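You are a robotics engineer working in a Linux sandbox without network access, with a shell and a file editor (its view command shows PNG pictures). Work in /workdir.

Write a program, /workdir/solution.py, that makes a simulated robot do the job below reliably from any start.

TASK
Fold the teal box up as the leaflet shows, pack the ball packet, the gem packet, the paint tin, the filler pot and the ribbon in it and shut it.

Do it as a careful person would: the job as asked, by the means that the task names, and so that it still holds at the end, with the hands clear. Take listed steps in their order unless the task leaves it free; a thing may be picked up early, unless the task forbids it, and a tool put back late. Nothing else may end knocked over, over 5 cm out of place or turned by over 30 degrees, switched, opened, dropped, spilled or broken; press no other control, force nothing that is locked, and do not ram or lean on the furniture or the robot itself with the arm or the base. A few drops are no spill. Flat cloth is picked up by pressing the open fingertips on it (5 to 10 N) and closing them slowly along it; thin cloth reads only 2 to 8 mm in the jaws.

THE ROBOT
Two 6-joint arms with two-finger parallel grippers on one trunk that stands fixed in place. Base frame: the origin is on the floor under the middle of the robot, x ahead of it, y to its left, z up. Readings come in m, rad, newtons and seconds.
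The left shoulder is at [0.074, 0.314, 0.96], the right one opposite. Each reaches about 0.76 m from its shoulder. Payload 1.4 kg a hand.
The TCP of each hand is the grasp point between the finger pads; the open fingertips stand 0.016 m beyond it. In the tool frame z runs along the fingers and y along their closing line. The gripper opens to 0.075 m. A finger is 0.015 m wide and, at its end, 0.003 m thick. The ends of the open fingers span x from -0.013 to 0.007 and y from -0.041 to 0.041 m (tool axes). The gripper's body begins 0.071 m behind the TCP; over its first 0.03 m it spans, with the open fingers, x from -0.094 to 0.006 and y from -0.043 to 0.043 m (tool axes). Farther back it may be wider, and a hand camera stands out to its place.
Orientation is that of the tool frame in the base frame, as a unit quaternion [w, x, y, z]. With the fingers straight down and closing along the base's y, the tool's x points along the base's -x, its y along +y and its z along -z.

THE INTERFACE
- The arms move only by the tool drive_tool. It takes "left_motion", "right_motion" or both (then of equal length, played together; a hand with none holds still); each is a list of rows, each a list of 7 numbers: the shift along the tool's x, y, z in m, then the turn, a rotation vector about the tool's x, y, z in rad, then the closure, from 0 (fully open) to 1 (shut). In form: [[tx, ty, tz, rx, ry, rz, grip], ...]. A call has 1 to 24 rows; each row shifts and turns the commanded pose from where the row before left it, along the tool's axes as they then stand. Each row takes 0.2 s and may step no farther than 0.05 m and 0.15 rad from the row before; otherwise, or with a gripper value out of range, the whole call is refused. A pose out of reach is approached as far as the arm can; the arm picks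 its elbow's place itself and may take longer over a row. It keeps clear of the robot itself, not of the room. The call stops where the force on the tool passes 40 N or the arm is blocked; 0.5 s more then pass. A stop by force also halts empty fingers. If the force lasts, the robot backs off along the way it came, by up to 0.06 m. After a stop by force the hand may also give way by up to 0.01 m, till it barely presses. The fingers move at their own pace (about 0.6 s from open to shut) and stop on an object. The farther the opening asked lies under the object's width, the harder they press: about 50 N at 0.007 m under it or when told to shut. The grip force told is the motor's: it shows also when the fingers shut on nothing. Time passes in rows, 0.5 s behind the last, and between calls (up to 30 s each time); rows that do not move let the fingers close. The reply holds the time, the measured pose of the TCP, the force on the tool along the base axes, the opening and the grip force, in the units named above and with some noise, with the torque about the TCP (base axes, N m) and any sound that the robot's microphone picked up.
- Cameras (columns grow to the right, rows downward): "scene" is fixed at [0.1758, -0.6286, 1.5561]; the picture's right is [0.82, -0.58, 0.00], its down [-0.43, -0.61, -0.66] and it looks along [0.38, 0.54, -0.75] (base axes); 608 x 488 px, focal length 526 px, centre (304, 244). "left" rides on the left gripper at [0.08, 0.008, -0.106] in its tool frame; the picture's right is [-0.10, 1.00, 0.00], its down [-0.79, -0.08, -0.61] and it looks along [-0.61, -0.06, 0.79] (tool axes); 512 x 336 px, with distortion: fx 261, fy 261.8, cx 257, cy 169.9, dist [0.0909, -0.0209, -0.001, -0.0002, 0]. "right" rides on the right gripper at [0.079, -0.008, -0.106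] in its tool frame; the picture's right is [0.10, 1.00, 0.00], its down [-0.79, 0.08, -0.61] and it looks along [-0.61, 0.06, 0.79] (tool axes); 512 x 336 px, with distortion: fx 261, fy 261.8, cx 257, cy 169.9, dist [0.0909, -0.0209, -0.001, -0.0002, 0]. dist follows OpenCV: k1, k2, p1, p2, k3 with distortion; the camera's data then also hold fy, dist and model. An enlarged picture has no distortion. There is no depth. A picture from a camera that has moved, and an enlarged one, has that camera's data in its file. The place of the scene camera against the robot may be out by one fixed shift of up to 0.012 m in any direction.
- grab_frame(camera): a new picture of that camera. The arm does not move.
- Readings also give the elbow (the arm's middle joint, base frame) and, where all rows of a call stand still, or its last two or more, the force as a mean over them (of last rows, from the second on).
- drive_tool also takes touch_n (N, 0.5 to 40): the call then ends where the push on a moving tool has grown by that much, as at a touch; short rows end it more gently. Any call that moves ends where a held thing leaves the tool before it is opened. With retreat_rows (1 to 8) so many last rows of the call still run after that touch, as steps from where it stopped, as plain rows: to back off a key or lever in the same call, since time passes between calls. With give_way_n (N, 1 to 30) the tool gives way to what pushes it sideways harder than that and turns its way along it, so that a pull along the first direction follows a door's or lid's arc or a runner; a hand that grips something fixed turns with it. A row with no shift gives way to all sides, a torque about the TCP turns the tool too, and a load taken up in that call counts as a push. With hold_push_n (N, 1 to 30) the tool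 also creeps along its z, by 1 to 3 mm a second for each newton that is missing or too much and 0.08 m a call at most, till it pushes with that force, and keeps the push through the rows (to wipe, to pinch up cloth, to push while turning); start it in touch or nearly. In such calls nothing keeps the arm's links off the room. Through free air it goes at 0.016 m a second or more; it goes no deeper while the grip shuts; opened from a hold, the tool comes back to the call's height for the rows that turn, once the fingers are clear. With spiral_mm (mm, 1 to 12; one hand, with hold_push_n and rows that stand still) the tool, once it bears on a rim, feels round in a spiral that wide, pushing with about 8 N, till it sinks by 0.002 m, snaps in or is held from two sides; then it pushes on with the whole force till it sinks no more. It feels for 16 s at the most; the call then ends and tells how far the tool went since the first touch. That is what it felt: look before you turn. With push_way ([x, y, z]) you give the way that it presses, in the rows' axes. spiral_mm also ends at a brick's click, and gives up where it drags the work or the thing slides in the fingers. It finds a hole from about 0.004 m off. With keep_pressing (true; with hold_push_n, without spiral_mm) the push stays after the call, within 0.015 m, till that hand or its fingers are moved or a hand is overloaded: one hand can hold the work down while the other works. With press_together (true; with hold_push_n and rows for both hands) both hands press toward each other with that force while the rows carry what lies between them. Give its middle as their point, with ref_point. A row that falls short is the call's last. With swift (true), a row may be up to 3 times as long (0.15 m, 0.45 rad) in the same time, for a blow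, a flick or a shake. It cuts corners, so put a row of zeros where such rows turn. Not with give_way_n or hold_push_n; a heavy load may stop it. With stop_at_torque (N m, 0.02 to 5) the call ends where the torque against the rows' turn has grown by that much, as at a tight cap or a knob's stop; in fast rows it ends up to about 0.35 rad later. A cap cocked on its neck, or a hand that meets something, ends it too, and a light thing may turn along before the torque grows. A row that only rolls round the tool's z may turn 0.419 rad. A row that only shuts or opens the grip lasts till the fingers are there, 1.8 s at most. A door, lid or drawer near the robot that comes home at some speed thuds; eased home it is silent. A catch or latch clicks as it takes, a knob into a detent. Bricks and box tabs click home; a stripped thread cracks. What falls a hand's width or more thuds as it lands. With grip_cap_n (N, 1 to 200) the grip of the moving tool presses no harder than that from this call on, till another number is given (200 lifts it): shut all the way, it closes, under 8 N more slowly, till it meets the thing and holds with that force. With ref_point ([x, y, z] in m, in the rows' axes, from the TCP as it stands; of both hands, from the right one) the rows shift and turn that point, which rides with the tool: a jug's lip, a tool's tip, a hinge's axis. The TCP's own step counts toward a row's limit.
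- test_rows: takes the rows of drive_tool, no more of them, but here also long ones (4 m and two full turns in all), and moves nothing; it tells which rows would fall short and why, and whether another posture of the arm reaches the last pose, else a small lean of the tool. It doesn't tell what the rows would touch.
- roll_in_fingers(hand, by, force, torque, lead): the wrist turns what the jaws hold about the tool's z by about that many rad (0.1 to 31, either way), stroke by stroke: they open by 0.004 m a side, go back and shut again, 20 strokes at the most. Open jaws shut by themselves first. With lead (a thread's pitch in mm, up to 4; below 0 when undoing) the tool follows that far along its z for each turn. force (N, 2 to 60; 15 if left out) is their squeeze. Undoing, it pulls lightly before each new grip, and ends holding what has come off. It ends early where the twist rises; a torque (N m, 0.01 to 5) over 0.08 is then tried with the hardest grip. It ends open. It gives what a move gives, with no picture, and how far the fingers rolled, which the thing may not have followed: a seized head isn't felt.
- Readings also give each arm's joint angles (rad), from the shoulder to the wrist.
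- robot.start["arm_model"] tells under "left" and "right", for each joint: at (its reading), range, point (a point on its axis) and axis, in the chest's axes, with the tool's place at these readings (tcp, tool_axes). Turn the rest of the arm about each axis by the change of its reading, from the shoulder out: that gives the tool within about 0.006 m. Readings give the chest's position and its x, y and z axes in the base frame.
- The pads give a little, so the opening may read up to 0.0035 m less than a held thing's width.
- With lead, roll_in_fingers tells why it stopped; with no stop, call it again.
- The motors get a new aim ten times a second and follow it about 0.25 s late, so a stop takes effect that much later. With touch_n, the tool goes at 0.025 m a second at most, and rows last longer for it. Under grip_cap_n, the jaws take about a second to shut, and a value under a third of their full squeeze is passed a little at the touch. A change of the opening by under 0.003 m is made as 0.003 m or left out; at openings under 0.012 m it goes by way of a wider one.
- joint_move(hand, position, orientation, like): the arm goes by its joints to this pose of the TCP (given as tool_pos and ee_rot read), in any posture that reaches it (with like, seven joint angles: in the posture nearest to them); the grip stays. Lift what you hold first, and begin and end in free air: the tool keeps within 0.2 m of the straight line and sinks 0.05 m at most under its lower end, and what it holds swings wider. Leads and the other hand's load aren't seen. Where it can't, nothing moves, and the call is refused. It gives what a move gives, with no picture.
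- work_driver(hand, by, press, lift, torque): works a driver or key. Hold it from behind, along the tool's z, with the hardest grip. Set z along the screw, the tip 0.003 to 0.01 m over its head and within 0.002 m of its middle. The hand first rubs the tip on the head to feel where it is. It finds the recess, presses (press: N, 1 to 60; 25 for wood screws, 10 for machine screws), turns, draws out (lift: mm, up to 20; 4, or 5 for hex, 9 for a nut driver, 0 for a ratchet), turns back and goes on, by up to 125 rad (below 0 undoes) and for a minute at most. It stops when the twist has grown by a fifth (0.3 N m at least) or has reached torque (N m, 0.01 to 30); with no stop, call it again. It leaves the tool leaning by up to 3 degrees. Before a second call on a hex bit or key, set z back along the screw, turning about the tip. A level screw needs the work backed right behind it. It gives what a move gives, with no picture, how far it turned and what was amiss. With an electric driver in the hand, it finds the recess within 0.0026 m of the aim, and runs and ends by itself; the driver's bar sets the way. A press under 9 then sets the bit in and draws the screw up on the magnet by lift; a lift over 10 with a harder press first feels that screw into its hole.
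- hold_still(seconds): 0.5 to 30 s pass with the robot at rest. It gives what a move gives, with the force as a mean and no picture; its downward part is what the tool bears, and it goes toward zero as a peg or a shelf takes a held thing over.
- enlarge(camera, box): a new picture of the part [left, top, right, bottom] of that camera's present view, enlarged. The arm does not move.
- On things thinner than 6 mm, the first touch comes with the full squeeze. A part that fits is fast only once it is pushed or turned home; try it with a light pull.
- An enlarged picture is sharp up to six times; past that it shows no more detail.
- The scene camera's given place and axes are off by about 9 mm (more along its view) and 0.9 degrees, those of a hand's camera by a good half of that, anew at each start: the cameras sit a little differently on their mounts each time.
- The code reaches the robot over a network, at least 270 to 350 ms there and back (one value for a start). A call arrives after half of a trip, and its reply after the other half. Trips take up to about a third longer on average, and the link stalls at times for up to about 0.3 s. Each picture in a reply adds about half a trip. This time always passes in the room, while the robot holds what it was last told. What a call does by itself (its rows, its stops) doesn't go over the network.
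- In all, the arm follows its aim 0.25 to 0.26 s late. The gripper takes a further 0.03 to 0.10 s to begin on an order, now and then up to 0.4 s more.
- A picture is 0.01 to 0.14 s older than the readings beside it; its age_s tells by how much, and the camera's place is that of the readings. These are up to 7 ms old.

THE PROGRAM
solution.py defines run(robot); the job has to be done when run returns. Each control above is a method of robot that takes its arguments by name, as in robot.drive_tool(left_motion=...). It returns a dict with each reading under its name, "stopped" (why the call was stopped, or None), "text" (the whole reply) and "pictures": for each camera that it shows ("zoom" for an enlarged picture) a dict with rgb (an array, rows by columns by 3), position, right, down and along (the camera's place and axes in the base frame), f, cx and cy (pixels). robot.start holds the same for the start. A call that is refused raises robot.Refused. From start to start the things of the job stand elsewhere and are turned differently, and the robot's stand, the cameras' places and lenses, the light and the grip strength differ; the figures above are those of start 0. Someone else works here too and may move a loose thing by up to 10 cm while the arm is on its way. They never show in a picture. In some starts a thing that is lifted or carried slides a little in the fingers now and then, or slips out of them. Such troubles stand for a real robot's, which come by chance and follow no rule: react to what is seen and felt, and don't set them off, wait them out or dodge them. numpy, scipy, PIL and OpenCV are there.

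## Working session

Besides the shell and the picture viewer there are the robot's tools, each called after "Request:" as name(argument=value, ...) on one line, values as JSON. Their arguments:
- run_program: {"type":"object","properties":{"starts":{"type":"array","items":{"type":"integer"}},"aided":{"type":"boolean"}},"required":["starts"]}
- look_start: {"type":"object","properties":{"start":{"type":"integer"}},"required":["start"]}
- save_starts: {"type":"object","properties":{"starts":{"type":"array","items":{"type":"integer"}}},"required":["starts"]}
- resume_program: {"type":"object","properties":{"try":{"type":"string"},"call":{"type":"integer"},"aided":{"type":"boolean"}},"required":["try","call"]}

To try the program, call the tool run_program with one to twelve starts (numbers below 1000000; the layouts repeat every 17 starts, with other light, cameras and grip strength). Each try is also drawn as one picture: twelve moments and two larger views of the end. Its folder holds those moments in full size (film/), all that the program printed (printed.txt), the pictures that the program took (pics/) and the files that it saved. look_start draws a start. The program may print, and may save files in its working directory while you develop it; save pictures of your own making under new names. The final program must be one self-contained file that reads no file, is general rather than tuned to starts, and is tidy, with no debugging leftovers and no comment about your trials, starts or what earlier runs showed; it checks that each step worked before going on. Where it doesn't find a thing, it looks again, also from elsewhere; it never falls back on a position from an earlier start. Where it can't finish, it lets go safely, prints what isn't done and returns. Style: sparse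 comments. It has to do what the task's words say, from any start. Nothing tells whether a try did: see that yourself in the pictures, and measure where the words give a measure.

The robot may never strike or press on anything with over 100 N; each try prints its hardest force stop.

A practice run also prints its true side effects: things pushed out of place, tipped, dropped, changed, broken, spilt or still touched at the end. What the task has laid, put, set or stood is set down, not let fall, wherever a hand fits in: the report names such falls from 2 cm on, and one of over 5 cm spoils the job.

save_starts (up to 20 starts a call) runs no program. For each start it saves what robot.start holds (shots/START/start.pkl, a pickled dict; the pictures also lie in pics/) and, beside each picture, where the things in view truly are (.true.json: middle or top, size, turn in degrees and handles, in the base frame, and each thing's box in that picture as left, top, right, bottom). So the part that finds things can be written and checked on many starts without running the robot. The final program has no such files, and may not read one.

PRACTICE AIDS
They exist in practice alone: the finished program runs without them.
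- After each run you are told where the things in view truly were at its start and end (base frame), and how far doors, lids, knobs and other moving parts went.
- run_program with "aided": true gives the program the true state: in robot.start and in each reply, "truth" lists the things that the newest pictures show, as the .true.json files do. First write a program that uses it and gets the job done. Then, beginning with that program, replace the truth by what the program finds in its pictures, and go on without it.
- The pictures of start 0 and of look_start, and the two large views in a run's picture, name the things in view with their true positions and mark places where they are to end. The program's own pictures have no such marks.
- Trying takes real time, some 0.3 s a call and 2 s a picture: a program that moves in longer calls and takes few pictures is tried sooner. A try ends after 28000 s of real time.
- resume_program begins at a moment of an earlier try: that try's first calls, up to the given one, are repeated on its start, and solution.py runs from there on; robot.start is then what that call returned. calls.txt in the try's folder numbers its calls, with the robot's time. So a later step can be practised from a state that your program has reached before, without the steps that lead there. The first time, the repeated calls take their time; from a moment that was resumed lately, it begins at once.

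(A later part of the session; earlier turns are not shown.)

```bash
cd /workdir; cat src/d_arm.py src/e_watch.py
```

```text
OPENING = 0.075
TIP = np.array([-0.003, 0, 0.016])
NO_FORCE = np.zeros(3)


class Trouble(Exception):
    pass


def tool(z, cam, point, at=TIP):
    """The pose with the fingers along z, the camera towards cam and the tool's point at on this point."""
    R = aim(z, cam)
    return frame(R, point - R @ at)


def raised(pose, height):
    return frame(None, Z * height) @ pose


def backed(pose, distance):
    return pose @ frame(None, -Z * distance)


def hand_hull(width):
    """Points on the fingers, the gripper's body and the camera, with the jaws this wide."""
    fingers = [(x, side * (500 * width + y), 16 - d) for d in range(0, 72, 7) for x in np.linspace(-13 - 0.93 * d, 7, 5)
               for y in (0, 3 + 0.325 * d) for side in (-1, 1)]
    body = itertools.product(np.linspace(-94, 6, 6), (-43, 0, 43), [-71])
    camera = itertools.product((60, 97), (-20, 20), (-93, -118))
    return np.array([*fingers, *body, *camera]) / 1000


class Hand:
    """One arm: what it was told, where it is meant to be, and how its readings differ from the truth."""

    # joint offsets, base shift, camera shift and turn, give of the big and the small joints under weight
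    PRIOR = np.r_[0, -0.03, np.zeros(13), 0.1 * RAD, 0.7 * RAD]
    SPREAD = np.r_[0.02, 0.04, 0.04, 0.08, 0.04, 0.03, [0.015] * 3, 0.004, 0.004, 0.007, [0.007] * 3, 0.04 * RAD, 0.3 * RAD]
    SOFTNESS = 1 / np.repeat([80, 10], 3)
    FLEX = np.repeat([0.06, 0.42], 3) * RAD
    # balls that stand for the hand
    BALLS = np.array([(0, 0, 0, 24), (-12, 0, -35, 17), (-50, 0, -50, 17), (-12, 35, -85, 15), (-12, -35, -85, 15),
                      (-75, 35, -85, 15), (-75, -35, -85, 15), (-44, 0, -125, 32), (80, 0, -106, 15)]) / 1000

    def __init__(self, start, name):
        self.name = name
        self.chain = Chain(start, name)
        self.mount = inv(read_pose(start, name)) @ View(start["pictures"][name]).read
        self.errors = self.PRIOR.copy()
        self.width, self.at, self.cap = OPENING, TIP, 200
        self.note(start)
        self.yield_to_stop()
        self.adrift = False

    def note(self, reply):
        self.read = read_pose(reply, self.name)
        self.opening, self.squeeze = reply[self.name + "_gripper_width"], reply[self.name + "_gripper_force"]

    def yield_to_stop(self):
        self.told, self.force, self.trim, self.adrift = self.read, NO_FORCE, np.zeros(6), True
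        self.want = self.true(self.chain.solve(self.read)[0])

    def bend(self, q, errors):
        return errors[:6] - np.repeat(errors[15:], 3) * self.chain.weights(q)

    def true(self, q, errors=None):
        errors = self.errors if errors is None else errors
        return frame(None, errors[6:9]) @ self.chain.forward(q + self.bend(q, errors))

    def joints(self, pose):
        """What the motors read when the hand truly has this pose."""
        q = self.chain.solve(frame(None, -self.errors[6:9]) @ pose)[0]
        return q - self.bend(q - self.bend(q, self.errors), self.errors)

    def lens(self, errors):
        return self.mount @ frame(rot(errors[12:15]), errors[9:12])

    def camera(self, view, errors=None):
        errors = self.errors if errors is None else errors
        q = self.chain.solve(view.read @ inv(self.mount))[0]
        return self.true(q, errors) @ self.lens(errors)

    def order(self, pose, force=NO_FORCE, at=TIP):
        """The joint angles to command so that the soft arm has this pose and pushes with this force."""
        q = self.joints(pose)
        if not force.any():
            return q
        lead = self.chain.torques(q, at, force) * (self.SOFTNESS + self.FLEX)
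        shift, turn = gap(self.chain.forward(q), self.chain.forward(q + lead))
        return q + lead / max(1, shift / 0.082, turn / 0.26)

    @property
    def pose(self):
        q = self.chain.solve(self.read)[0]
        return self.true(q - self.FLEX * self.chain.torques(q, self.at, self.force))

    def ease(self, pose, force=NO_FORCE, at=TIP):
        """How far this pose keeps from the joints' ends, the table, the trunk and the other arm; below 0 it can't be had."""
        height = (apply(pose, self.BALLS[3:, :3])[:, 2] - self.BALLS[3:, 3]).min() - TABLE - 0.01
        return min(3 * height, *(self.room(self.order(pose, f, at)) for f in ((force, NO_FORCE) if force.any() else (force,))))

    def lifted(self, pose, height):
        """The pose raised, and drawn in as far as the arm's length asks for."""
        pose = raised(pose, max(0, height))
        inward = frame(None, 0.005 * unit((self.chain.point[0] - pose[:3, 3]) * [1, 1, 0]))
        for _ in range(30):
            if self.joints(pose)[2] > self.chain.range[2, 0] + 0.04:
                break
            pose = inward @ pose
        return pose

    def above(self, q, height):
        """The joint angles changed so that neither fingertip hangs under this height."""
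        pose = self.true(q)
        lack = height - apply(pose, TIP)[2] + abs(pose[2, 1]) * self.width / 2
        return self.joints(self.lifted(pose, lack)) if lack > 0 else q

    def balls(self, pose):
        elbow, knuckle, wrist = self.chain.solve(pose)[1]
        centres = np.vstack([apply(pose, self.BALLS[:, :3]), wrist, knuckle, (elbow + 3 * knuckle) / 4])
        return np.c_[centres, np.r_[self.BALLS[:, 3], 0.05, 0.04, 0.05]]

    def room(self, q):
        balls = self.balls(self.chain.forward(q))
        plate = np.hypot(np.maximum(balls[:, 0] - 0.175, 0), np.maximum(np.abs(balls[:, 2] - 0.858) - 0.038, 0))
        other = (np.linalg.norm(balls[:, None, :3] - self.others[:, :3], axis=2) - self.others[:, 3]).min(1)
        room = (np.minimum(plate, other) - balls[:, 3]).min()
        return min((q - self.chain.range[:, 0]).min(), (self.chain.range[:, 1] - q).min(), 3 * room)

    def easiest(self, options, poses, enough=0.07):
        """The first option whose poses are all had with ease, else the one that comes nearest to that."""
        best, most = None, -np.inf
        for option in options:
            ease = min(self.ease(*p) if isinstance(p, tuple) else self.ease(p) for p in poses(option))
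            if ease > most:
                best, most = option, ease
            if ease > enough:
                break
        return best

    def calibrate(self, sightings, spot, leeway):
        """Fits the errors to views of the box at rest; gives the box's spot and each view's misfit in m."""
        seen = [(view, inv(view.pose) @ fit.box.pose, fit.covariance[:6, :6]) for view, fit in sightings]
        seen = [(view, T, np.linalg.inv(np.linalg.cholesky(4 * C + np.diag(np.repeat([0.0005, 0.002], 3) ** 2))))
                for view, T, C in seen]
        prior, spread = np.r_[self.PRIOR, spot], np.r_[self.SPREAD, leeway, leeway, 5 * leeway]

        def misses(p):
            box = lying(*p[-3:])
            poses = [self.camera(view, p[:-3]) @ T for view, T, _ in seen]
            return [np.r_[T[:3, 3] - box[:3, 3], rotvec(T[:3, :3] @ box[:3, :3].T)] for T in poses]

        def residuals(p):
            return np.concatenate([W @ miss for miss, (_, _, W) in zip(misses(p), seen)] + [(p - prior) / spread])

        p = least_squares(residuals, np.r_[self.errors, spot], loss="soft_l1", f_scale=2, x_scale=spread, ftol=1e-3).x
        self.errors = p[:-3]
        self.want = self.true(self.chain.solve(self.told)[0])
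        return p[-3:], np.linalg.norm(np.array(misses(p))[:, :3], axis=1)


class Rig:
    """Moves the hands by true poses."""

    def __init__(self, robot):
        self.robot = robot
        self.left, self.right = self.hands = [Hand(robot.start, name) for name in ("left", "right")]
        self.clicks = 0
        self.note(robot.start)

    def note(self, reply):
        for hand in self.hands:
            hand.note(reply)
        for hand, other in (self.hands, self.hands[::-1]):
            hand.others = other.balls(other.read)
        self.clicks += sum(line.count("click") for line in reply.get("text", "").split("\n") if line.startswith("heard"))
        return reply

    def wait(self, seconds):
        self.note(self.robot.hold_still(seconds=seconds))

    def view(self, hand):
        view = View(self.robot.grab_frame(camera=hand.name)["pictures"][hand.name])
        hull = hand_hull(hand.opening + 0.001)
        fingers, body = hull[hull[:, 2] > -0.06], hull[hull[:, 2] == -0.071]
        parts = fingers[fingers[:, 1] > 0], fingers[fingers[:, 1] < 0], np.r_[body, body - 0.035 * Z]
        view.pose = hand.lens(hand.errors)
        view.hide(parts)
        view.pose = hand.camera(view)
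        return view

    def play(self, hand, steps, cap=200):
        """Drives through joint angles and openings. A card's edge that slips off a finger is no reason to stop."""
        for _ in range(50):
            rows, reached, told = [], [], hand.told
            for index, (q, width) in enumerate(steps):
                pose = hand.chain.forward(np.clip(q, *(hand.chain.range + [0.005, -0.005]).T))
                shift, turn = gap(told, pose)
                count = int(max(shift / 0.048, turn / 0.145)) + 1
                for way in [blend(told, pose, (i + 1) / count) for i in range(count)]:
                    step, told = inv(told) @ way, way
                    rows.append([*step[:3, 3].tolist(), *rotvec(step[:3, :3]).tolist(),
                                 float(np.clip(1 - width / OPENING, 0, 1))])
                    reached.append((index, way))
            reply = self.note(self.robot.drive_tool(**{hand.name + "_motion": rows[:24]}, grip_cap_n=min(cap, hand.cap)))
            stop = reply["stopped"]
            short = re.search(r"row (\d+): ([^;]*); short by (\S+) m and ([\d.]+) rad", reply["text"])
            if stop:
                self.recover(hand, stop)
                steps = steps[reached[int(re.search(r"row (\d+)", stop)[1]) - 1][0]:]
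            elif short:
                if float(short[3]) > 0.008 or float(short[4]) > 0.15:
                    hand.yield_to_stop()
                    raise Trouble(short[2])
                hand.told, hand.adrift = hand.read, True
                steps = steps[reached[int(short[1]) - 1][0] + 1:]
                if not steps:
                    return
            elif len(rows) > 24:
                hand.told, steps = reached[23][1], steps[reached[24][0]:]
            else:
                hand.told = told
                return
        raise Trouble("the arm keeps being stopped")

    def recover(self, hand, stop):
        """A stop takes the push off both hands; one that was holding the work takes it up again."""
        other = self.left if hand is self.right else self.right
        for each in self.hands:
            each.told, each.adrift = each.read, True
        if other.name + " hand" in stop:
            other.yield_to_stop()
        elif other.force.any():
            self.move(other, other.want, force=other.force, at=other.at)
        if "left the tool" not in stop:
            hand.yield_to_stop()
            raise Trouble(stop)

    def move(self, hand, poses, width=None, force=NO_FORCE, at=TIP, speed=0.15, turn=0.7, settle=0, cap=200):
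        """Goes straight from pose to pose; settle is how often the arm's lag is then made up for."""
        poses = poses if isinstance(poses, list) else [poses]
        widths = width if isinstance(width, list) else [hand.width if width is None else width] * len(poses)
        steps = []
        for pose, hand.width in zip(poses, widths):
            shift, angle = gap(hand.want, pose)
            count = int(max(5 * shift / speed, 5 * angle / turn, np.linalg.norm(force - hand.force) / 4)) + 1
            for s in np.arange(1, count + 1) / count:
                q = hand.order(hand.lifted(blend(hand.want, pose, s), 0), (1 - s) * hand.force + s * force, at)
                steps.append((q + hand.trim, hand.width))
            hand.want, hand.force, hand.at = pose, force, at
        self.play(hand, steps, cap)
        goal = hand.lifted(hand.want, 0)
        for _ in range(settle):
            if np.linalg.norm(apply(hand.pose, at) - apply(goal, at)) < 0.001:
                break
            hand.trim = np.clip(hand.trim + 0.8 * (hand.joints(goal) - hand.joints(hand.pose)), -0.03, 0.03)
            self.play(hand, [(hand.order(goal, force, at) + hand.trim, hand.width)], cap)

    def grip(self, hand, width, cap=200):
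        self.move(hand, [hand.want] * 3, width, hand.force, hand.at, cap=cap)

    def travel(self, hand, pose, width=None, over=0.0):
        """Goes by the joints through free air, on a long way with the fingertips at the height over; they close last."""
        way = [hand.want, hand.lifted(pose, 0)]
        shift, turn = gap(*way)
        if shift > 0.05 or turn > 0.5:
            way[1:1] = [hand.lifted(T, over - apply(T, TIP)[2]) for T in way]
        if hand.adrift:
            self.anchor(hand)
        low, high = (hand.chain.range + [0.01, -0.01]).T
        way = [np.clip(hand.joints(T), low, high) for T in way]
        width = hand.width if width is None else width
        steps = []
        for a, b in zip(way, way[1:]):
            hand.width = width if b is way[-1] else max(width, hand.width)
            count = int(np.abs(b - a) @ [0.5, 0.5, 0.4, 0.25, 0.2, 0.05] / 0.06 + np.abs(b - a).max() / 0.16) + 1
            path = np.linspace(a, b, count + 1)[1:]
            if len(way) > 2 and a is way[1]:
                path[:-1] = np.reshape([hand.above(q, over - 0.012) for q in path[:-1]], (-1, 6))
            steps += [(q, hand.width) for q in path]
        hand.want, hand.force, hand.trim = hand.true(way[-1]), NO_FORCE, np.zeros(6)
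        self.play(hand, steps)

    def anchor(self, hand):
        """After a stop the commanded pose is known only roughly; a move by the joints sets it anew."""
        pose = hand.read
        x, y, z, w = Rotation.from_matrix(pose[:3, :3]).as_quat().tolist()
        try:
            self.note(self.robot.joint_move(hand=hand.name, position=pose[:3, 3].tolist(), orientation=[w, x, y, z]))
        except self.robot.Refused:
            return
        hand.told, hand.adrift = pose, False


class Ground:
    """Where the table is free, by the votes of several views."""

    CELL = 0.005
    XS, YS = np.arange(0.15, 0.75, CELL), np.arange(-0.7, 0.4, CELL)

    def __init__(self, views):
        points = np.stack(np.broadcast_arrays(self.XS[:, None], self.YS, TABLE), -1)
        red, _, blue = np.moveaxis([view.rgb for view in views], -1, 0)
        warmth = (red - blue).clip(0) / np.sqrt(red + 10)
        flat = (warmth > 0.55 * np.percentile(warmth, 96)) | (np.array([view.teal for view in views]) > 0.15)
        past_fingers = cv2.erode(np.float32(np.sum(flat, 0) > 1), np.ones((7, 7)))
        seen = free = 0
        for view, mask in zip(views, flat):
            uv = view.project(points)
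            steep = (view.eye[2] - TABLE) / np.linalg.norm(points - view.eye, axis=-1)
            vote = steep ** 8 * view.holds(uv) * sample(past_fingers, uv)
            seen, free = seen + vote, free + vote * sample(np.float32(mask), uv)
        self.blocked = cv2.medianBlur(np.float32(free < 0.55 * seen), 3)
        off_table = self.blocked[:, (self.YS > -0.45) & (self.YS < -0.08)].mean(1) > 0.25
        self.edge = self.XS[off_table & (self.XS < 0.42)].max(initial=0.15) + self.CELL / 2
        self.blocked[self.XS < self.edge + 0.015] = 0

    def spot(self, ideal, support, parts):
        """The spot nearest to the ideal one that is support behind the table's edge and has these rectangles free."""
        def cost(spot):
            x, y = self.XS - spot[0], self.YS - spot[1]
            hits = sum(self.blocked[(x > x0) & (x < x1)][:, (y > y0) & (y < y1)].sum() for x0, x1, y0, y1 in parts)
            overhang = max(0, self.edge + support - spot[0])
            return 0.01 * hits + 30 * overhang + np.hypot(2 * (spot[0] - ideal[0]), spot[1] - ideal[1])

        shifts = itertools.product(np.arange(-0.04, 0.061, self.CELL), np.arange(-0.2, 0.001, self.CELL))
        return (*min((np.add(ideal, shift) for shift in shifts), key=cost), 0.0)


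class Watch(Rig):
    """Keeps track of the box."""

    PARKS = {"left": (0.29, 0.48, 0.96), "right": (0.29, -0.48, 0.96)}
    # fingertips (x; y from the box's middle; height), the camera's side, and where the fingers point
    STUDIES = {
        "right": [(0.34, -0.02, 0.19, 180, 0.1, 0), (0.40, 0.03, 0.16, 250, 0, 0.2), (0.33, 0.08, 0.15, 215, 0.2, 0.4),
                  (0.45, 0.04, 0.13, 170, 0.45, 0), (0.40, 0.04, 0.11, 125, 0, -0.1), (0.38, -0.12, 0.17, 95, 0.1, -0.2),
                  (0.32, -0.13, 0.11, 150, -0.2, -0.2), (0.44, -0.18, 0.12, 190, 0.3, -0.3),
                  (0.36, -0.22, 0.12, 230, -0.3, 0), (0.44, -0.16, 0.15, 275, 0.3, 0.1),
                  (0.35, -0.05, 0.11, 265, -0.35, 0.1), (0.32, -0.06, 0.12, 185, 0, 0.5)],
        "left": [(0.40, 0.24, 0.19, 90, 0.1, -0.35), (0.33, 0.16, 0.16, 130, 0.1, -0.1), (0.45, 0.20, 0.13, 60, 0, -0.3),
                 (0.42, 0.12, 0.12, 175, 0.3, -0.5), (0.32, 0.10, 0.13, 200, 0, -0.2), (0.34, 0.02, 0.15, 160, 0.3, -0.4),
                 (0.40, 0.06, 0.12, 100, 0.35, -0.3), (0.36, 0.24, 0.12, 105, -0.25, -0.1), (0.31, 0.17, 0.11, 170, -0.2, 0),
                 (0.44, 0.28, 0.13, 70, -0.1, -0.6)],
    }

    def __init__(self, robot):
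        super().__init__(robot)
        self.box = Box(lying(0.43, -0.25, 0))
        # the range of each crease that has moved unseen, and other states that the box may have sprung to
        self.unsure, self.rivals = {}, []
        self.ground = self.scene_pose = self.home = None

    def scene(self):
        view = View(self.robot.grab_frame(camera="scene")["pictures"]["scene"])
        view.pose = view.read if self.scene_pose is None else self.scene_pose
        return view

    def clear_height(self):
        """A height that clears the box, wherever its unsure creases stand."""
        ranges = itertools.product(*(np.linspace(low, high, 4) for low, high in self.unsure.values()))
        boxes = [self.box.folded(dict(zip(self.unsure, angles))) for angles in ranges]
        top = max(apply(T, corners)[:, 2].max() for box in boxes for T, corners in zip(box.frames.values(), HULLS))
        return max(TABLE + 0.085, top + (0.02 if self.unsure else 0.035))

    def go(self, hand, pose, width=None, over=None):
        self.travel(hand, pose, width, over or self.clear_height())

    def park(self, hand, over=None):
        pose = tool(-Z, -X, np.array(self.PARKS[hand.name]))
        if gap(pose, hand.want)[0] > 0.01:
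            self.go(hand, pose, OPENING, over)

    def levelled(self):
        return self.box.moved(lying(*self.box.spot))

    def look(self, hand):
        """Takes the box's state from this hand's camera, if the picture settles it."""
        view = self.view(hand)
        states = [({}, self.unsure), *self.rivals]
        tried = [(find_box(self.levelled().folded(fold), view, unsure), unsure) for fold, unsure in states]
        enough = max(fit.merit for fit, _ in tried) - 20
        fits = [fit for fit, unsure in tried if fit.good and fit.merit > enough and all(map(fit.shows, unsure))]
        if fits:
            self.box, self.unsure, self.rivals = max(fits, key=lambda fit: fit.merit).box, {}, []
        return bool(fits)

    def glance(self):
        """Takes the box's rough place from the scene camera."""
        play = LYING * [1, 1, 8, 1, 1, 1]
        fit = find_box(self.levelled(), self.scene(), self.unsure, play, 0.25, 0.8)
        if fit.count > 60 and fit.share > 0.5:
            self.box = self.box.moved(lying(*fit.box.spot))

    def search(self, hand):
        """Looks at the box from several sides until it is seen."""
        for _ in range(2):
            crease = next(reversed(self.unsure), "base")
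            middle = apply(self.box.frames[crease], np.r_[PANELS[crease][3].mean(0), 0])
            middle = np.r_[(2 * middle[:2] + self.box.pose[:2, 3]) / 3, self.clear_height() + 0.04]
            for lean, distance in ((0.15, 0.07), (0.4, 0.14), (0.6, 0.08)):
                poses = [tool(-Z - lean * side, side, middle + distance * side) for side in map(heading, np.arange(8) * np.pi / 4)]
                poses = [T for T in poses if hand.ease(T) > 0.03 and T[0, 3] < self.box.spot[0] + 0.08]
                for pose in sorted(poses, key=lambda T: gap(T, hand.want)[1]):
                    self.go(hand, pose, 0)
                    if self.look(hand):
                        return
            self.glance()
        raise Trouble("the box can't be made out")

    def see(self, hand):
        if not self.look(hand):
            self.search(hand)

    def lies_at(self, spot, leeway):
        shift, turn = gap(self.box.pose, lying(*spot))
        return shift < leeway and turn < 6 * leeway

    def hover(self, hand, pose, width, over=None):
        """Goes to a pose that is a function of the box, and makes sure from there that the box is where it was."""
        for _ in range(5):
            if self.home and not self.lies_at(self.home, 0.03):
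                raise Trouble("the box has been moved")
            aimed = pose()
            self.go(hand, aimed, width, over)
            if not self.look(hand):
                before = None if self.unsure else self.box.pose
                self.search(hand)
                if before is not None and gap(before, self.box.pose)[0] < 0.005:
                    self.go(hand, pose(), width, over)
                    return
            elif gap(aimed, pose())[0] < 0.015:
                return
        raise Trouble("the box doesn't stay in its place")

    def study(self, hand, leeway):
        """Learns the arm's errors from many views of the box; leeway is how well its place is known."""
        views, sightings, spot = [], [], self.box.spot
        for x, y, z, cam, *lean in self.STUDIES[hand.name]:
            point = np.array([x, spot[1] + y, TABLE + z])
            out = unit((point - hand.chain.point[0]) * [1, 1, 0])
            poses = [tool([*lean, -1] + 0.12 * k * out, heading(cam * RAD), point - 0.025 * k * out) for k in range(4)]
            pose = hand.easiest(poses, lambda pose: [pose], 0.03)
            if hand.ease(pose) < 0.03:
                continue
            self.go(hand, pose, OPENING)
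            views.append(self.view(hand))
            fit = find_box(self.box, views[-1], None, LOOSE, reaches=(40, 30, 20, 12, 8, 5, 3, 2, 2))
            if fit.good and fit.count > 75:
                sightings.append((views[-1], fit))
                if len(sightings) in (1, 4):
                    self.box = self.box.moved(lying(*hand.calibrate(sightings, spot, leeway)[0]))
        if len(sightings) < 6:
            raise Trouble("too few views show the box")
        spot, misses = hand.calibrate(sightings, spot, leeway)
        self.box = self.box.moved(lying(*spot))
        if np.sort(misses)[-2] > 0.008:
            hand.errors = hand.PRIOR.copy()
            hand.yield_to_stop()
            raise Trouble("the views of the box disagree")
        for view in views:
            view.pose = hand.camera(view)
        return views

    def survey(self):
        self.park(self.left)
        self.glance()
        views = self.study(self.right, 0.03)
        for x, y, lean in ((0.37, 0.04, 0), (0.48, 0, 0.25), (0.47, -0.15, 0.2), (0.36, -0.3, -0.2)):
            self.go(self.right, tool([lean, 0, -1], -X, np.array([x, y, TABLE + 0.19])))
            views.append(self.view(self.right))
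        self.ground = Ground(views)
        view = self.scene()
        fit = find_box(self.box, view, None, LOOSE * [0.4, 0.4, 0.4, 0.1, 0.1, 0.1])
        if fit.good:
            self.scene_pose = self.box.pose @ inv(fit.box.pose) @ view.pose
```

```bash
cd /workdir; cat src/f_fold.py src/g_build.py
```

```text
class Pinch:
    """Jaws that stand across a crease: one finger beside it, the other at the free panel's edge.

    A flat panel is rolled up a little by its edge, a half-raised one is hoisted into the jaws and turned,
    and a standing one is pushed over while its edge slides up the pad."""

    def __init__(self, box, crease, along, cam, goal=150, slant=4):
        _, hinge, self.axis, outline = PANELS[crease]
        self.box, self.cam, self.goal = box, cam, goal * RAD
        self.out = np.cross(Z, self.axis)
        self.hinge = hinge + np.abs(self.axis) * along
        self.length = (outline @ self.out[:2]).max() - hinge @ self.out
        self.start = max(0, box.fold[crease]) * RAD
        sliding = self.start > 52 * RAD and goal > 130 and crease != "far"
        self.way = "roll" if self.start < 12 * RAD else "slide" if sliding else "hoist"
        span = self.length * np.cos(self.start) + CARD / 2 * np.sin(self.start)
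        self.inset = {"roll": 0.003, "hoist": 0.005, "slide": min(0.044, 0.071 - span)}[self.way]
        self.force = box.pose[:3, :3] @ {"roll": -24 * Z - 3 * self.out, "hoist": -7 * Z, "slide": -21 * Z}[self.way]
        # a roll begins aslant, the outer finger lower by about the card's thickness
        self.upright = -slant * RAD if self.way == "roll" else 0
        self.wide = min(OPENING, self.inset + span + 0.006)
        self.side = -np.sign(np.cross(-Z, cam) @ self.out)

    def at(self, width):
        return TIP + Y * self.side * width / 2

    def pose(self, lean, width, height=0.0, sprung=0.0):
        """sprung is the share of its own slope that the lid still has."""
        point = self.hinge - self.inset * self.out + Z * CARD / 2
        if point[1] < PANELS["back"][1][1]:
            point = apply(about(PANELS["back"][1], -X * sprung * self.box.fold["back"] * RAD), point)
        point[2] += height + 0.003 * max(0, np.sin(lean))
        return self.box.pose @ tool(np.sin(lean) * self.out - np.cos(lean) * Z, self.cam, point, self.at(width))

    def width(self, angle, lean):
        c, d, rest = CARD / 2, self.inset, angle - lean
        if rest < np.pi / 2:
            return self.length * np.cos(rest) + c * np.sin(rest) + d * np.cos(lean) - c * np.sin(lean)
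        return (c + d * np.sin(angle) + c * np.cos(angle)) / np.sin(rest)

    def stroke(self, most):
        """Leans and openings that push a standing panel over."""
        goal = min(self.goal, np.arccos(np.clip((0.004 - self.inset * np.cos(most)) / self.length, -1, 1)) + most)
        angles = np.linspace(self.start, goal, 2 + int((goal - self.start) / (3 * RAD)))
        leans = np.clip((angles - max(self.start, 60 * RAD)) / 2.2, 0, most)
        return [(lean, self.width(angle, lean)) for angle, lean in zip(angles, leans)]

    def hoisted(self, angle):
        """Pose and opening of jaws that have the panel at this angle, its edge stuck to one pad."""
        depth = min(self.length * np.sin(self.start) - CARD / 2, self.length / 2)
        a = min(angle, np.pi / 2)
        width = (depth * np.cos(a) + CARD) / np.sin(a)
        across = self.length * np.cos(a) + CARD / 2 * np.sin(a) - width / 2
        height = self.length * np.sin(max(self.start, min(a - 8 * RAD, 60 * RAD))) - depth
        point = self.hinge + across * self.out + Z * height
        return self.box.pose @ about(self.hinge, self.axis * (angle - a)) @ tool(-Z, self.cam, point), width

    def key_poses(self, lean):
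        last = (self.hoisted((90 + lean) * RAD)[0] if self.way == "hoist"
                else (self.pose(lean * RAD, 0.06), self.force, self.at(0.06)))
        return [self.pose(0, OPENING, 0.08, 1), (self.pose(0, self.wide), self.force, self.at(self.wide)), last]


class Folder(Watch):
    """Folds single panels."""

    def __init__(self, robot):
        super().__init__(robot)
        self.held, self.lean = None, 0

    def seize(self):
        for _ in range(3):
            self.grip(self.right, 0)
            if 0.0003 < self.right.opening < 0.006:
                return
        raise Trouble("the card isn't in the fingers")

    def let_go(self, width=0.03, back=0.045):
        self.grip(self.right, width)
        self.move(self.right, backed(self.right.want, back))
        self.drop_hold()

    def drop_hold(self):
        if self.held and not self.locked:
            self.box = self.box.folded(self.held[1])
        self.held = None

    @property
    def locked(self):
        return self.clicks >= 2

    def turn(self, pose, start, goal, rest):
        """Holds a seized panel bent for a while, and lets it back before letting go."""
        self.move(self.right, [pose(angle) for angle in np.linspace(start, goal, 16)], speed=0.08)
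        self.wait(7)
        self.move(self.right, [pose(angle) for angle in np.linspace(goal, rest, 8)], speed=0.08)

    def roll(self, p, most):
        hand, lean = self.right, p.upright
        width = p.width(p.start, lean)
        self.move(hand, [p.pose(lean, width)] * 6, width - 0.008, p.force, p.at(width), cap=8)
        for _ in range(5):
            width = hand.opening
            self.move(hand, [p.pose(lean, width)] * 3, width - 0.004, p.force, p.at(width))
            if hand.squeeze > 14:
                break
        self.move(hand, [p.pose(most / 2, width), p.pose(most, width)], width - 0.009, p.force, p.at(width), turn=0.35, cap=16)
        self.wait(6)
        self.release(p, most)

    def push_over(self, p, most):
        stroke = p.stroke(most)
        for part in (stroke[i:i + 12] for i in range(0, len(stroke), 12)):
            self.move(self.right, [p.pose(*way) for way in part], [width - 0.001 for _, width in part], p.force,
                      p.at(part[-1][1]), turn=0.15)
        self.wait(7)
        self.release(p, stroke[-1][0])

    def release(self, p, lean):
        widths = list(np.linspace(self.right.opening, OPENING, 5))
        self.move(self.right, [p.pose(lean, width) for width in widths], widths, 0.6 * p.force, self.right.at)
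        self.move(self.right, [p.pose(lean, OPENING, 0.003), p.pose(0, OPENING, 0.006)])

    def hoist(self, p, most):
        angles = np.arctan(1 / np.linspace(1 / np.tan(p.start), 0.05, 12))
        low, high = ([p.hoisted(angle) for angle in part] for part in (angles[angles < 0.7], angles[angles >= 0.7]))
        if low:
            self.move(self.right, [pose for pose, _ in low], [width for _, width in low], p.force, speed=0.025)
        self.move(self.right, [pose for pose, _ in high], 0, 0.3 * p.force, speed=0.015, cap=15)
        self.move(self.right, self.right.want, cap=15)
        self.seize()
        self.turn(lambda angle: p.hoisted(angle * RAD)[0], 90, min(p.goal / RAD, 90 + most / RAD), 85)
        self.grip(self.right, 0.04)

    def pinch(self, p):
        hand, lean = self.right, p.upright
        most = hand.easiest(range(57 if p.way == "hoist" else 36, 20, -3), p.key_poses, 0.035) * RAD
        slopes = np.linspace(1, 0, 5) if p.box.fold["back"] > 3 else [0]
        self.move(hand, p.pose(lean, p.wide, 0.058 if p.start > 0.2 else 0.03, slopes[0]), p.wide, settle=1)
        self.move(hand, [p.pose(lean, p.wide, 0.004, s) for s in slopes], speed=0.08, settle=2)
        self.move(hand, p.pose(lean, p.wide, -0.004), speed=0.03)
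        try:
            self.move(hand, p.pose(lean, p.wide), force=p.force, at=p.at(p.wide))
            {"roll": self.roll, "hoist": self.hoist, "slide": self.push_over}[p.way](p, most)
        except Trouble as trouble:
            print(f"A pinch is broken off: {trouble}")
            self.move(hand, [raised(hand.want, 0.004)] * 3, min(OPENING, hand.opening + 0.03))
        shifts = [p.pose(0, 0, 0, s)[:3, 3] - p.pose(0, 0)[:3, 3] for s in slopes[::-1]]
        self.move(hand, [frame(None, shift) @ hand.want for shift in shifts], speed=0.08)
        self.move(hand, [raised(hand.want, 0.03), p.pose(0, OPENING, 0.08, 1)], [hand.width, OPENING])

    def crease(self, name, site, least, wanted=0):
        """Bends a crease till it stays at the least angle, once more if it is short of the wanted one."""
        def plan():
            return Pinch(self.box, name, *site, slant=slant)

        for slant in (4, 3, 4, 2.2) * 3:
            self.hover(self.right, lambda: plan().pose(0, OPENING, 0.08, 1), OPENING)
            angle = self.box.fold[name]
            if angle >= max(least, wanted):
                return
            if self.box.spot[0] < self.ground.edge + 0.015:
                raise Trouble("the box is too near the table's edge")
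            wanted *= angle < least
            self.unsure = {"back": (0, 36)} if self.box.fold["back"] > 3 and "back" in lineage(name) else {}
            self.unsure[name] = max(-4, angle - 15), 110
            self.pinch(plan())
        raise Trouble(f"the {name} panel doesn't stay up")

    def side_site(self, sides):
        options = [(side, (along, cam)) for along in (0, -0.04) for side in sides for cam in (-Y, Y)]
        return self.right.easiest(options, lambda o: Pinch(self.box, o[0], *o[1]).key_poses(33), 0.15)

    def side_grip(self, side, along, tilt, cam, angle=None):
        """The pose in the box's frame of a hand that holds a side wall by its faces."""
        s = SIDES[side]
        grip = tool([-s * np.cos(tilt * RAD), np.sin(tilt * RAD), 0], cam, np.array([s * 0.1095, along, 0]))
        return Box(np.eye(4), {side: self.box.fold[side] if angle is None else angle}).frames[side] @ grip

    def take_side(self, grips, *poses):
        """Seizes a side wall in the easiest of these ways, given the poses that the box is to have."""
        def key_poses(how):
            grip = self.side_grip(*how, 89)
            return [backed(self.box.pose @ grip, 0.05)] + [T @ grip for T in (self.box.pose, *poses)]

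        def entry(angle):
            return self.box.pose @ frame(self.side_grip(side, *how, angle)[:3, :3], self.side_grip(side, *how)[:3, 3])

        side, *how = self.right.easiest(list(itertools.product(*grips)), key_poses, 0.1)
        angle = self.right.easiest((None, 89, 100), lambda angle: [backed(entry(angle), 0.05)], 0.02)
        self.hover(self.right, lambda: backed(entry(angle), 0.05), 0.036)
        self.move(self.right, entry(angle), settle=1)
        self.seize()
        self.held = self.side_grip(side, *how, 89), {side: self.box.fold[side]}
        self.box = self.box.folded({side: 89})
        self.carry(np.eye(4))

    def carry(self, *tilts, speed=0.06):
        """Moves the box in the right hand through these poses, given in the frame in which it lies."""
        self.move(self.right, [self.box.pose @ T @ self.held[0] for T in tilts], speed=speed, turn=5 * speed, settle=1)

    def slide(self, spot):
        self.box, self.home = self.box.moved(lying(*spot)), None
        self.carry(np.eye(4))

    def bring(self, spot, sides=tuple(SIDES), leeway=0.012):
        """Slides the box to a spot by a side wall that stands."""
        self.home = None
        for more in (0, 0.003, 0.006, 0.009):
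            if self.lies_at(spot, leeway + more):
                self.home = spot
                return
            self.park(self.left)
            self.take_side([sides, (0, -0.04), (0, 20), (-Y, Y)], lying(*spot), raised(lying(*spot), 0.05))
            self.slide(spot)
            self.let_go()
            self.see(self.right)
        raise Trouble("the box can't be brought to a free spot")

    def flat_spot(self, support=0.045):
        return self.ground.spot((0.40, -0.17), support, [(-0.14, 0.147, -0.15, 0.15), (-0.09, 0.09, 0.15, 0.22),
                                                         (-0.06, 0.13, 0.22, 0.27), (-0.13, 0.135, -0.35, -0.15)])

    def tray_spot(self, support=0.06):
        return self.ground.spot((0.39, -0.03), support, [(-0.095, 0.105, -0.15, 0.15), (-0.13, 0.135, -0.35, -0.15)])


def tipped(angle):
    return about(PANELS["back"][1] - Z * CARD / 2, X * angle * RAD)


class Builder(Folder):
    """Folds the box step by step."""

    HOLD = [["near"], [-0.03], (30, 20), (-Y, Y)]
    TRAY = {"front": 89.5, "top": 80, "inner": 99, "far": 89, "near": 89, "far front ear": 89.5, "near front ear": 89.5}

    def sides(self):
        for _ in range(3):
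            flat = [side for side in ("far", "near") if self.box.fold[side] < 55]
            if len(flat) < 2:
                support = 0.09 if "near" in flat else 0.07 if flat else 0.045
                self.bring(self.flat_spot(support), [side for side in SIDES if side not in flat])
            if flat:
                self.crease(*self.side_site(flat), 60)
        # a far wall that leans out would hold its ear up in the inner wall's way
        for side, least, wanted in (("near", 64, 68), ("far", 68, 82)):
            if self.box.fold[side] < wanted:
                self.crease(*self.side_site([side]), least, wanted)

    def gauge_left(self):
        self.park(self.right)
        self.study(self.left, 0.002)

    def astride(self, point, tilt, width=0.0, finger=0, lean=0):
        """A hand whose jaws close along the box's y, pointing back by tilt; finger 1 is the front one, -1 the other."""
        z = rot(-X * tilt * RAD) @ [np.sin(lean * RAD), 0, -np.cos(lean * RAD)]
        return self.box.pose @ tool(z, -X, np.array(point), TIP + Y * finger * width / 2 + X * 0.0005 * lean)

    def pin(self, x):
        """The left hand pins the blank's front end to the table."""
        def pose(height):
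            return self.astride([x, 0.182, CARD + height], 41)

        self.hover(self.left, lambda: backed(pose(0.02), 0.1), 0)
        self.move(self.left, pose(0.008), settle=1)
        self.move(self.left, pose(-0.004), speed=0.03)
        self.move(self.left, pose(0), force=-12 * Z)
        say('pinned', (apply(inv(self.box.pose) @ self.left.pose, TIP) * 1e3))

    def unpin(self):
        self.move(self.left, self.left.want)
        self.move(self.left, backed(raised(self.left.want, 0.02), 0.1))

    def ear(self, name, least, goal):
        """Takes an ear by its faces from above and twists it in."""
        side = PANELS[name][0]
        s, e = SIDES[side], PANELS[name][2][0]

        def pose(angle, tilt, upright=87):
            grip = tool([-s * np.cos(tilt * RAD), -e * np.sin(tilt * RAD), 0], Y * e * s, np.array([s * 0.1135, e * 0.1305, 0]))
            return self.box.folded({side: upright, name: angle}).frames[name] @ grip

        def entry(lead, tilt):
            angle = self.box.fold[name]
            return frame(pose(angle + lead, tilt)[:3, :3], pose(angle, tilt, self.box.fold[side])[:3, 3])

        def key_poses(how):
            return [backed(entry(*how), 0.06), entry(*how)] + [pose(angle, how[1]) for angle in (60, 105, goal)]

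        for _ in range(4):
            lead, tilt = self.right.easiest(list(itertools.product((0, 12, 22, 30), (0, 10, 20))), key_poses)
            self.hover(self.right, lambda: backed(entry(lead, tilt), 0.06), 0.04)
            if self.box.fold[name] > least:
                return
            self.move(self.right, entry(lead, tilt), settle=1)
            self.unsure = {side: (55, 100), name: (0, 125)}
            self.grip(self.right, 0.015)
            self.seize()
            self.turn(lambda angle: pose(angle, tilt), self.box.fold[name] + lead, goal, 88)
            self.let_go(0.026, 0.07)
            self.see(self.right)
            if self.box.fold[name] > least:
                return
        raise Trouble(f"the {name} doesn't stay in")

    def ears(self):
        self.bring(self.flat_spot())
        pinned = None
        for name, pin in (("far back ear", -0.055), ("near back ear", -0.055), ("far front ear", -0.055), ("near front ear", 0.055)):
            least, goal = (66, 132) if "front" in name else (76, 149)
            if self.box.fold[name] > least:
                continue
            if pin != pinned:
                if pinned:
                    self.aside()
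                    self.unpin()
                self.pin(pin)
                pinned = pin
            self.ear(name, least, goal)
        if pinned:
            self.unpin()

    def aside(self):
        self.go(self.right, tool([0.25, 0, -1], -X, apply(self.box.pose, [-0.03, -0.12, 0.13])))

    def front(self):
        """The right hand lifts the blank's front end for the left to get under it and push the wall up."""
        def wedge(y, z):
            return self.astride([-0.01, y, z], 52)

        for _ in range(3):
            if self.box.fold["front"] > 35:
                return
            self.bring(self.flat_spot())
            self.take_side(self.HOLD, self.box.pose @ tipped(10), lying(*self.tray_spot()))
            self.carry(tipped(10))
            self.go(self.left, wedge(0.23, 0.11), 0)
            self.move(self.left, wedge(0.215, 0.024), settle=1)
            self.move(self.left, wedge(0.168, 0.022), speed=0.05)
            self.carry(np.eye(4))
            self.unsure = {"front": (0, 75), "top": (0, 15)}
            arc = [(25, 0.078), (35, 0.07), (50, 0.06), (65, 0.048), (80, 0.042), (86, 0.04)]
            self.move(self.left, [wedge(0.09 + r * np.cos(a * RAD), r * np.sin(a * RAD)) for a, r in arc], speed=0.06, settle=1)
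            self.move(self.right, self.right.want, force=4 * Y)
            self.move(self.left, self.left.want, force=-4 * Y)
            self.wait(6)
            self.move(self.right, self.right.want)
            self.move(self.left, [wedge(0.125, 0.045), wedge(0.19, 0.06), wedge(0.22, 0.13)], speed=0.08)
            self.park(self.left)
            self.let_go()
            self.see(self.right)
        raise Trouble("the front wall doesn't stay up")

    def top(self):
        """Takes the inner wall and the narrow top strip by their faces, so that only the strip's own crease can give."""
        hand, depth, press = self.right, 0.142, 2 * Y - 6 * Z

        def pose(front, top):
            point = np.array([0.0004 * lean - 0.014, depth + 0.01 * np.sin(lean * RAD), 0])
            grip = tool([np.sin(lean * RAD), -np.cos(lean * RAD), 0], -X, point)
            return self.box.folded({"front": front, "top": top}).frames["top"] @ grip

        def path(*corners):
            return [pose(*angles) for a, b in zip(corners, corners[1:]) for angles in np.linspace(a, b, 7)[1:]]

        def overhang():
            return 0.06 * np.sin((slope - self.box.fold["front"] - self.box.fold["top"]) * RAD)

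        def entry(distance):
            return pose(self.box.fold["front"], slope - self.box.fold["front"]) @ frame(None, [0, overhang() / 2, -distance])

        for _ in range(4):
            if self.box.fold["top"] > 42:
                return
            self.bring(self.flat_spot())
            least = max(60, self.box.fold["front"] + self.box.fold["top"])
            for lean, slope in sorted(itertools.product((0, 10, 20, 30), least + np.arange(0, 40, 10)),
                                      key=lambda way: way[0] + 1.5 * way[1]):
                if min(hand.ease(entry(0.075)), hand.ease(entry(0))) > 0.07:
                    break
            self.hover(hand, lambda: entry(0.075), OPENING)
            start = self.box.fold["front"], slope - self.box.fold["front"]
            self.unsure = {"front": (10, 75), "top": (0, 90)}
            self.move(hand, entry(0), min(OPENING, abs(overhang()) + 0.024), settle=2)
            self.move(hand, pose(*start), 0.008, speed=0.015, settle=1)
            self.seize()
            self.move(hand, path(start, (26, min(slope - 26, 70)), (27, 76)), force=press, speed=0.06)
            say('top', lean, slope, hand.pose[2, 3] - hand.want[2, 3])
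            # a hand that stays high has the front wall in its grip too
            if hand.pose[2, 3] > hand.want[2, 3] + 0.018:
                self.move(hand, path((27, 76), start), speed=0.08)
                depth += 0.003
            else:
                self.move(hand, path((27, 76), (25, 105)), force=press, speed=0.08)
                self.wait(7)
                self.move(hand, path((25, 105), (35, 58)), speed=0.08)
            self.let_go(0.04, 0.085)
            self.see(hand)
        raise Trouble("the wall's top doesn't stay bent")

    def clamp(self, height, width, tilt=0):
        """The left hand astride the front wall, with its front finger on the wall's outer face."""
        def pose(lean, height, width, tilt=0):
            return self.astride([-0.01, 0.088, height], tilt, width, 1, lean)

        def key_poses(lean):
            return [pose(lean, 0.09, OPENING), (pose(lean, 0.02, 0.01), -30 * Z)]

        self.lean = self.left.easiest((0, 8, 14, 20), key_poses)
        return pose(self.lean, height, width, tilt)

    def roll_over(self):
        """One finger of the left hand stands the front wall up, the other folds the inner wall down behind it."""
        hand, before = self.left, self.box

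        def push(front, height, tilt, width):
            wall = Box(np.eye(4), {"front": front}).frames["front"]
            return self.astride(apply(wall, [-0.01, 0.0865 + height / 1000, -CARD / 2]), tilt, width / 1000, 1, self.lean)

        down = self.clamp(0.02, 0.038, 4)
        width = np.interp(sum(before.fold[name] for name in ("front", "top", "inner")), (100, 160), (0.04, 0.062))
        point = apply(inv(before.pose) @ before.frames["inner"], [-0.01, 0.1845, -0.015 - CARD / 2])
        start = self.astride(point, 72 - 800 * width, width, -1, self.lean)
        self.go(hand, frame(None, [0, 0.02, 0.05]) @ start, width)
        self.move(hand, start, settle=1)
        self.box, self.unsure = before.folded(self.TRAY), {"front": (20, 95)}
        self.rivals = [(before.fold, {"front": (20, 95), "top": (30, 130)})]
        self.move(self.right, self.right.want, force=2 * Y)
        for *way, forward, press in ((50, 45, 58, 56, 0, 0), (65, 42, 52, 56, 2, 0), (80, 41, 46, 55, 3, 0), (89, 41, 40, 55, 4, 0),
                                     (89, 42, 28, 56, 4, 0), (89, 42, 18, 56, 3, 0), (89, 38, 14, 55, 2, 3),
                                     (89, 30, 12, 50, 1, 6), (89, 25, 8, 44, 0, 7)):
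            if way[0] > before.fold["front"]:
                self.move(hand, push(*way), way[-1] / 1000, -forward * Y - press * Z, speed=0.04)
                say('roll', way, (apply(inv(self.box.pose) @ hand.pose, TIP) - apply(inv(self.box.pose) @ hand.want, TIP)) * 1e3)
        self.move(self.right, self.right.want)
        # the front ears stand in the way till the inner wall has wedged them back
        for press in (7, 14, 21):
            if apply(hand.pose, TIP)[2] > TABLE + 0.027:
                self.move(hand, down, 0.038, -press * Z, speed=0.03)
                say('down', press, apply(hand.pose, TIP)[2])

    def lock_tabs(self):
        """Clamps the inner wall to the front wall and drags it down until its tabs click into their slots."""
        hand = self.left
        self.move(hand, self.clamp(0.02, 0.04), 0.04, speed=0.03, settle=2)
        for width in (0.033, 0.026, 0.02, 0.014, 0.009, 0.005):
            self.move(hand, [self.clamp(0.02, width)] * 2, width, speed=0.03)
        self.wait(3)
        for squeeze, press in ((13, 26), (18, 32), (10, 26), (24, 36)):
            if not self.locked:
                self.move(hand, self.clamp(0.022, 0.012), 0.016, settle=1)
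                self.grip(hand, 0, cap=squeeze)
                say('closed', hand.opening, hand.squeeze)
                self.move(hand, [self.clamp(0.02, 0.008)] * 4, 0, -press * Z, cap=squeeze)
                say('dragged', squeeze, press)
                self.move(hand, hand.want, 0, -8 * Z, cap=squeeze)
        self.move(hand, hand.want, 0.04, hand.force)
        self.move(hand, [self.clamp(0.02, 0.055), self.clamp(0.1, 0.055)], OPENING)

    def press_tabs(self):
        """Presses on the wall's top, with the fingertips' edges across it, till the tabs sit deep in their slots."""
        def pose(height, lean):
            return self.box.pose @ tool([np.sin(lean * RAD), 0, -np.cos(lean * RAD)], -Y, np.array([0, 0.082, height]))

        hand = self.right
        lean = hand.easiest((0, 8, 14, 20), lambda lean: [pose(0.1, lean), (pose(0.054, lean), -20 * Z)])
        self.hover(hand, lambda: pose(0.1, lean), 0)
        self.move(hand, pose(0.06, lean), speed=0.08, settle=2)
        self.move(hand, pose(0.052, lean), speed=0.03)
        self.move(hand, pose(0.054, lean), force=-20 * Z)
        self.wait(2)
        say('pressed', lean, apply(inv(self.box.pose) @ hand.pose, TIP) * 1e3)
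        self.move(hand, pose(0.056, lean))
        self.move(hand, pose(0.1, lean))
        say('released')

    def tray(self):
        for last in (False, False, True):
            if not self.locked:
                self.see(self.right)
                if not self.lies_at(self.tray_spot(), 0.03):
                    self.bring(self.flat_spot())
                if self.box.fold["front"] < 80 < self.box.fold["inner"]:
                    self.box, self.unsure = self.box.folded({"top": 55}), {"inner": (0, 100)}
                self.take_side(self.HOLD, lying(*self.tray_spot()))
                self.slide(self.tray_spot())
                if self.box.fold["front"] < 80:
                    self.roll_over()
                else:
                    self.go(self.left, self.clamp(0.1, 0.055), OPENING)
                self.lock_tabs()
            if self.locked:
                self.box, self.unsure, self.rivals = self.box.folded(self.TRAY), {}, []
            self.park(self.left)
            if self.held:
                self.carry(np.eye(4))
                self.let_go()
            self.see(self.right)
            if self.box.fold["front"] > 86:
                self.press_tabs()
            if self.locked or last and self.clicks and self.box.fold["front"] > 86:
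                return
        raise Trouble("the tabs don't click")

    def back(self):
        """Tips the tray over its back edge, so that the table folds the back wall."""
        for _ in range(3):
            if self.box.fold["back"] > 12:
                return
            self.bring(self.tray_spot())
            self.take_side([["near"], [-0.03], [-25], [-Y]])
            most = self.right.easiest(range(88, 66, -4), lambda angle: [self.box.pose @ tipped(angle) @ self.held[0]], 0.02)
            tilts = [tipped(angle) for angle in np.linspace(0, most, 13)]
            self.unsure = {"back": (0, 45)}
            self.carry(*tilts, speed=0.1)
            self.carry(*tilts[::-1], speed=0.1)
            self.let_go()
            self.see(self.right)
        raise Trouble("the back wall doesn't stay up")

    def hold_tray(self):
        """The left hand takes the front wall and holds the tray down."""
        self.hover(self.left, lambda: self.clamp(0.1, 0.05), OPENING)
        self.move(self.left, self.clamp(0.035, 0.03), 0.05, speed=0.08, settle=1)
        self.move(self.left, self.clamp(0.035, 0.009), 0.03, speed=0.05, settle=1)
        self.grip(self.left, 0.004)
        if not 0.005 < self.left.opening < 0.014:
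            raise Trouble("the front wall isn't in the fingers")
        self.move(self.left, self.left.want, force=-7 * Z)

    def release_tray(self):
        self.move(self.left, self.left.want)
        self.move(self.left, [self.clamp(0.035, 0.03), self.clamp(0.1, 0.04)], 0.05)

    def wings(self):
        self.bring(self.tray_spot(0.082), leeway=0.007)
        self.park(self.right)
        self.hold_tray()
        for wing in ("near wing", "far wing"):
            if self.box.fold[wing] < 84:
                self.crease(wing, (-0.235, -Y, 157), 84, 88)
        if self.box.fold["flap"] < 55:
            self.crease("flap", (-0.015, -X, 118), 55)
        self.release_tray()
```

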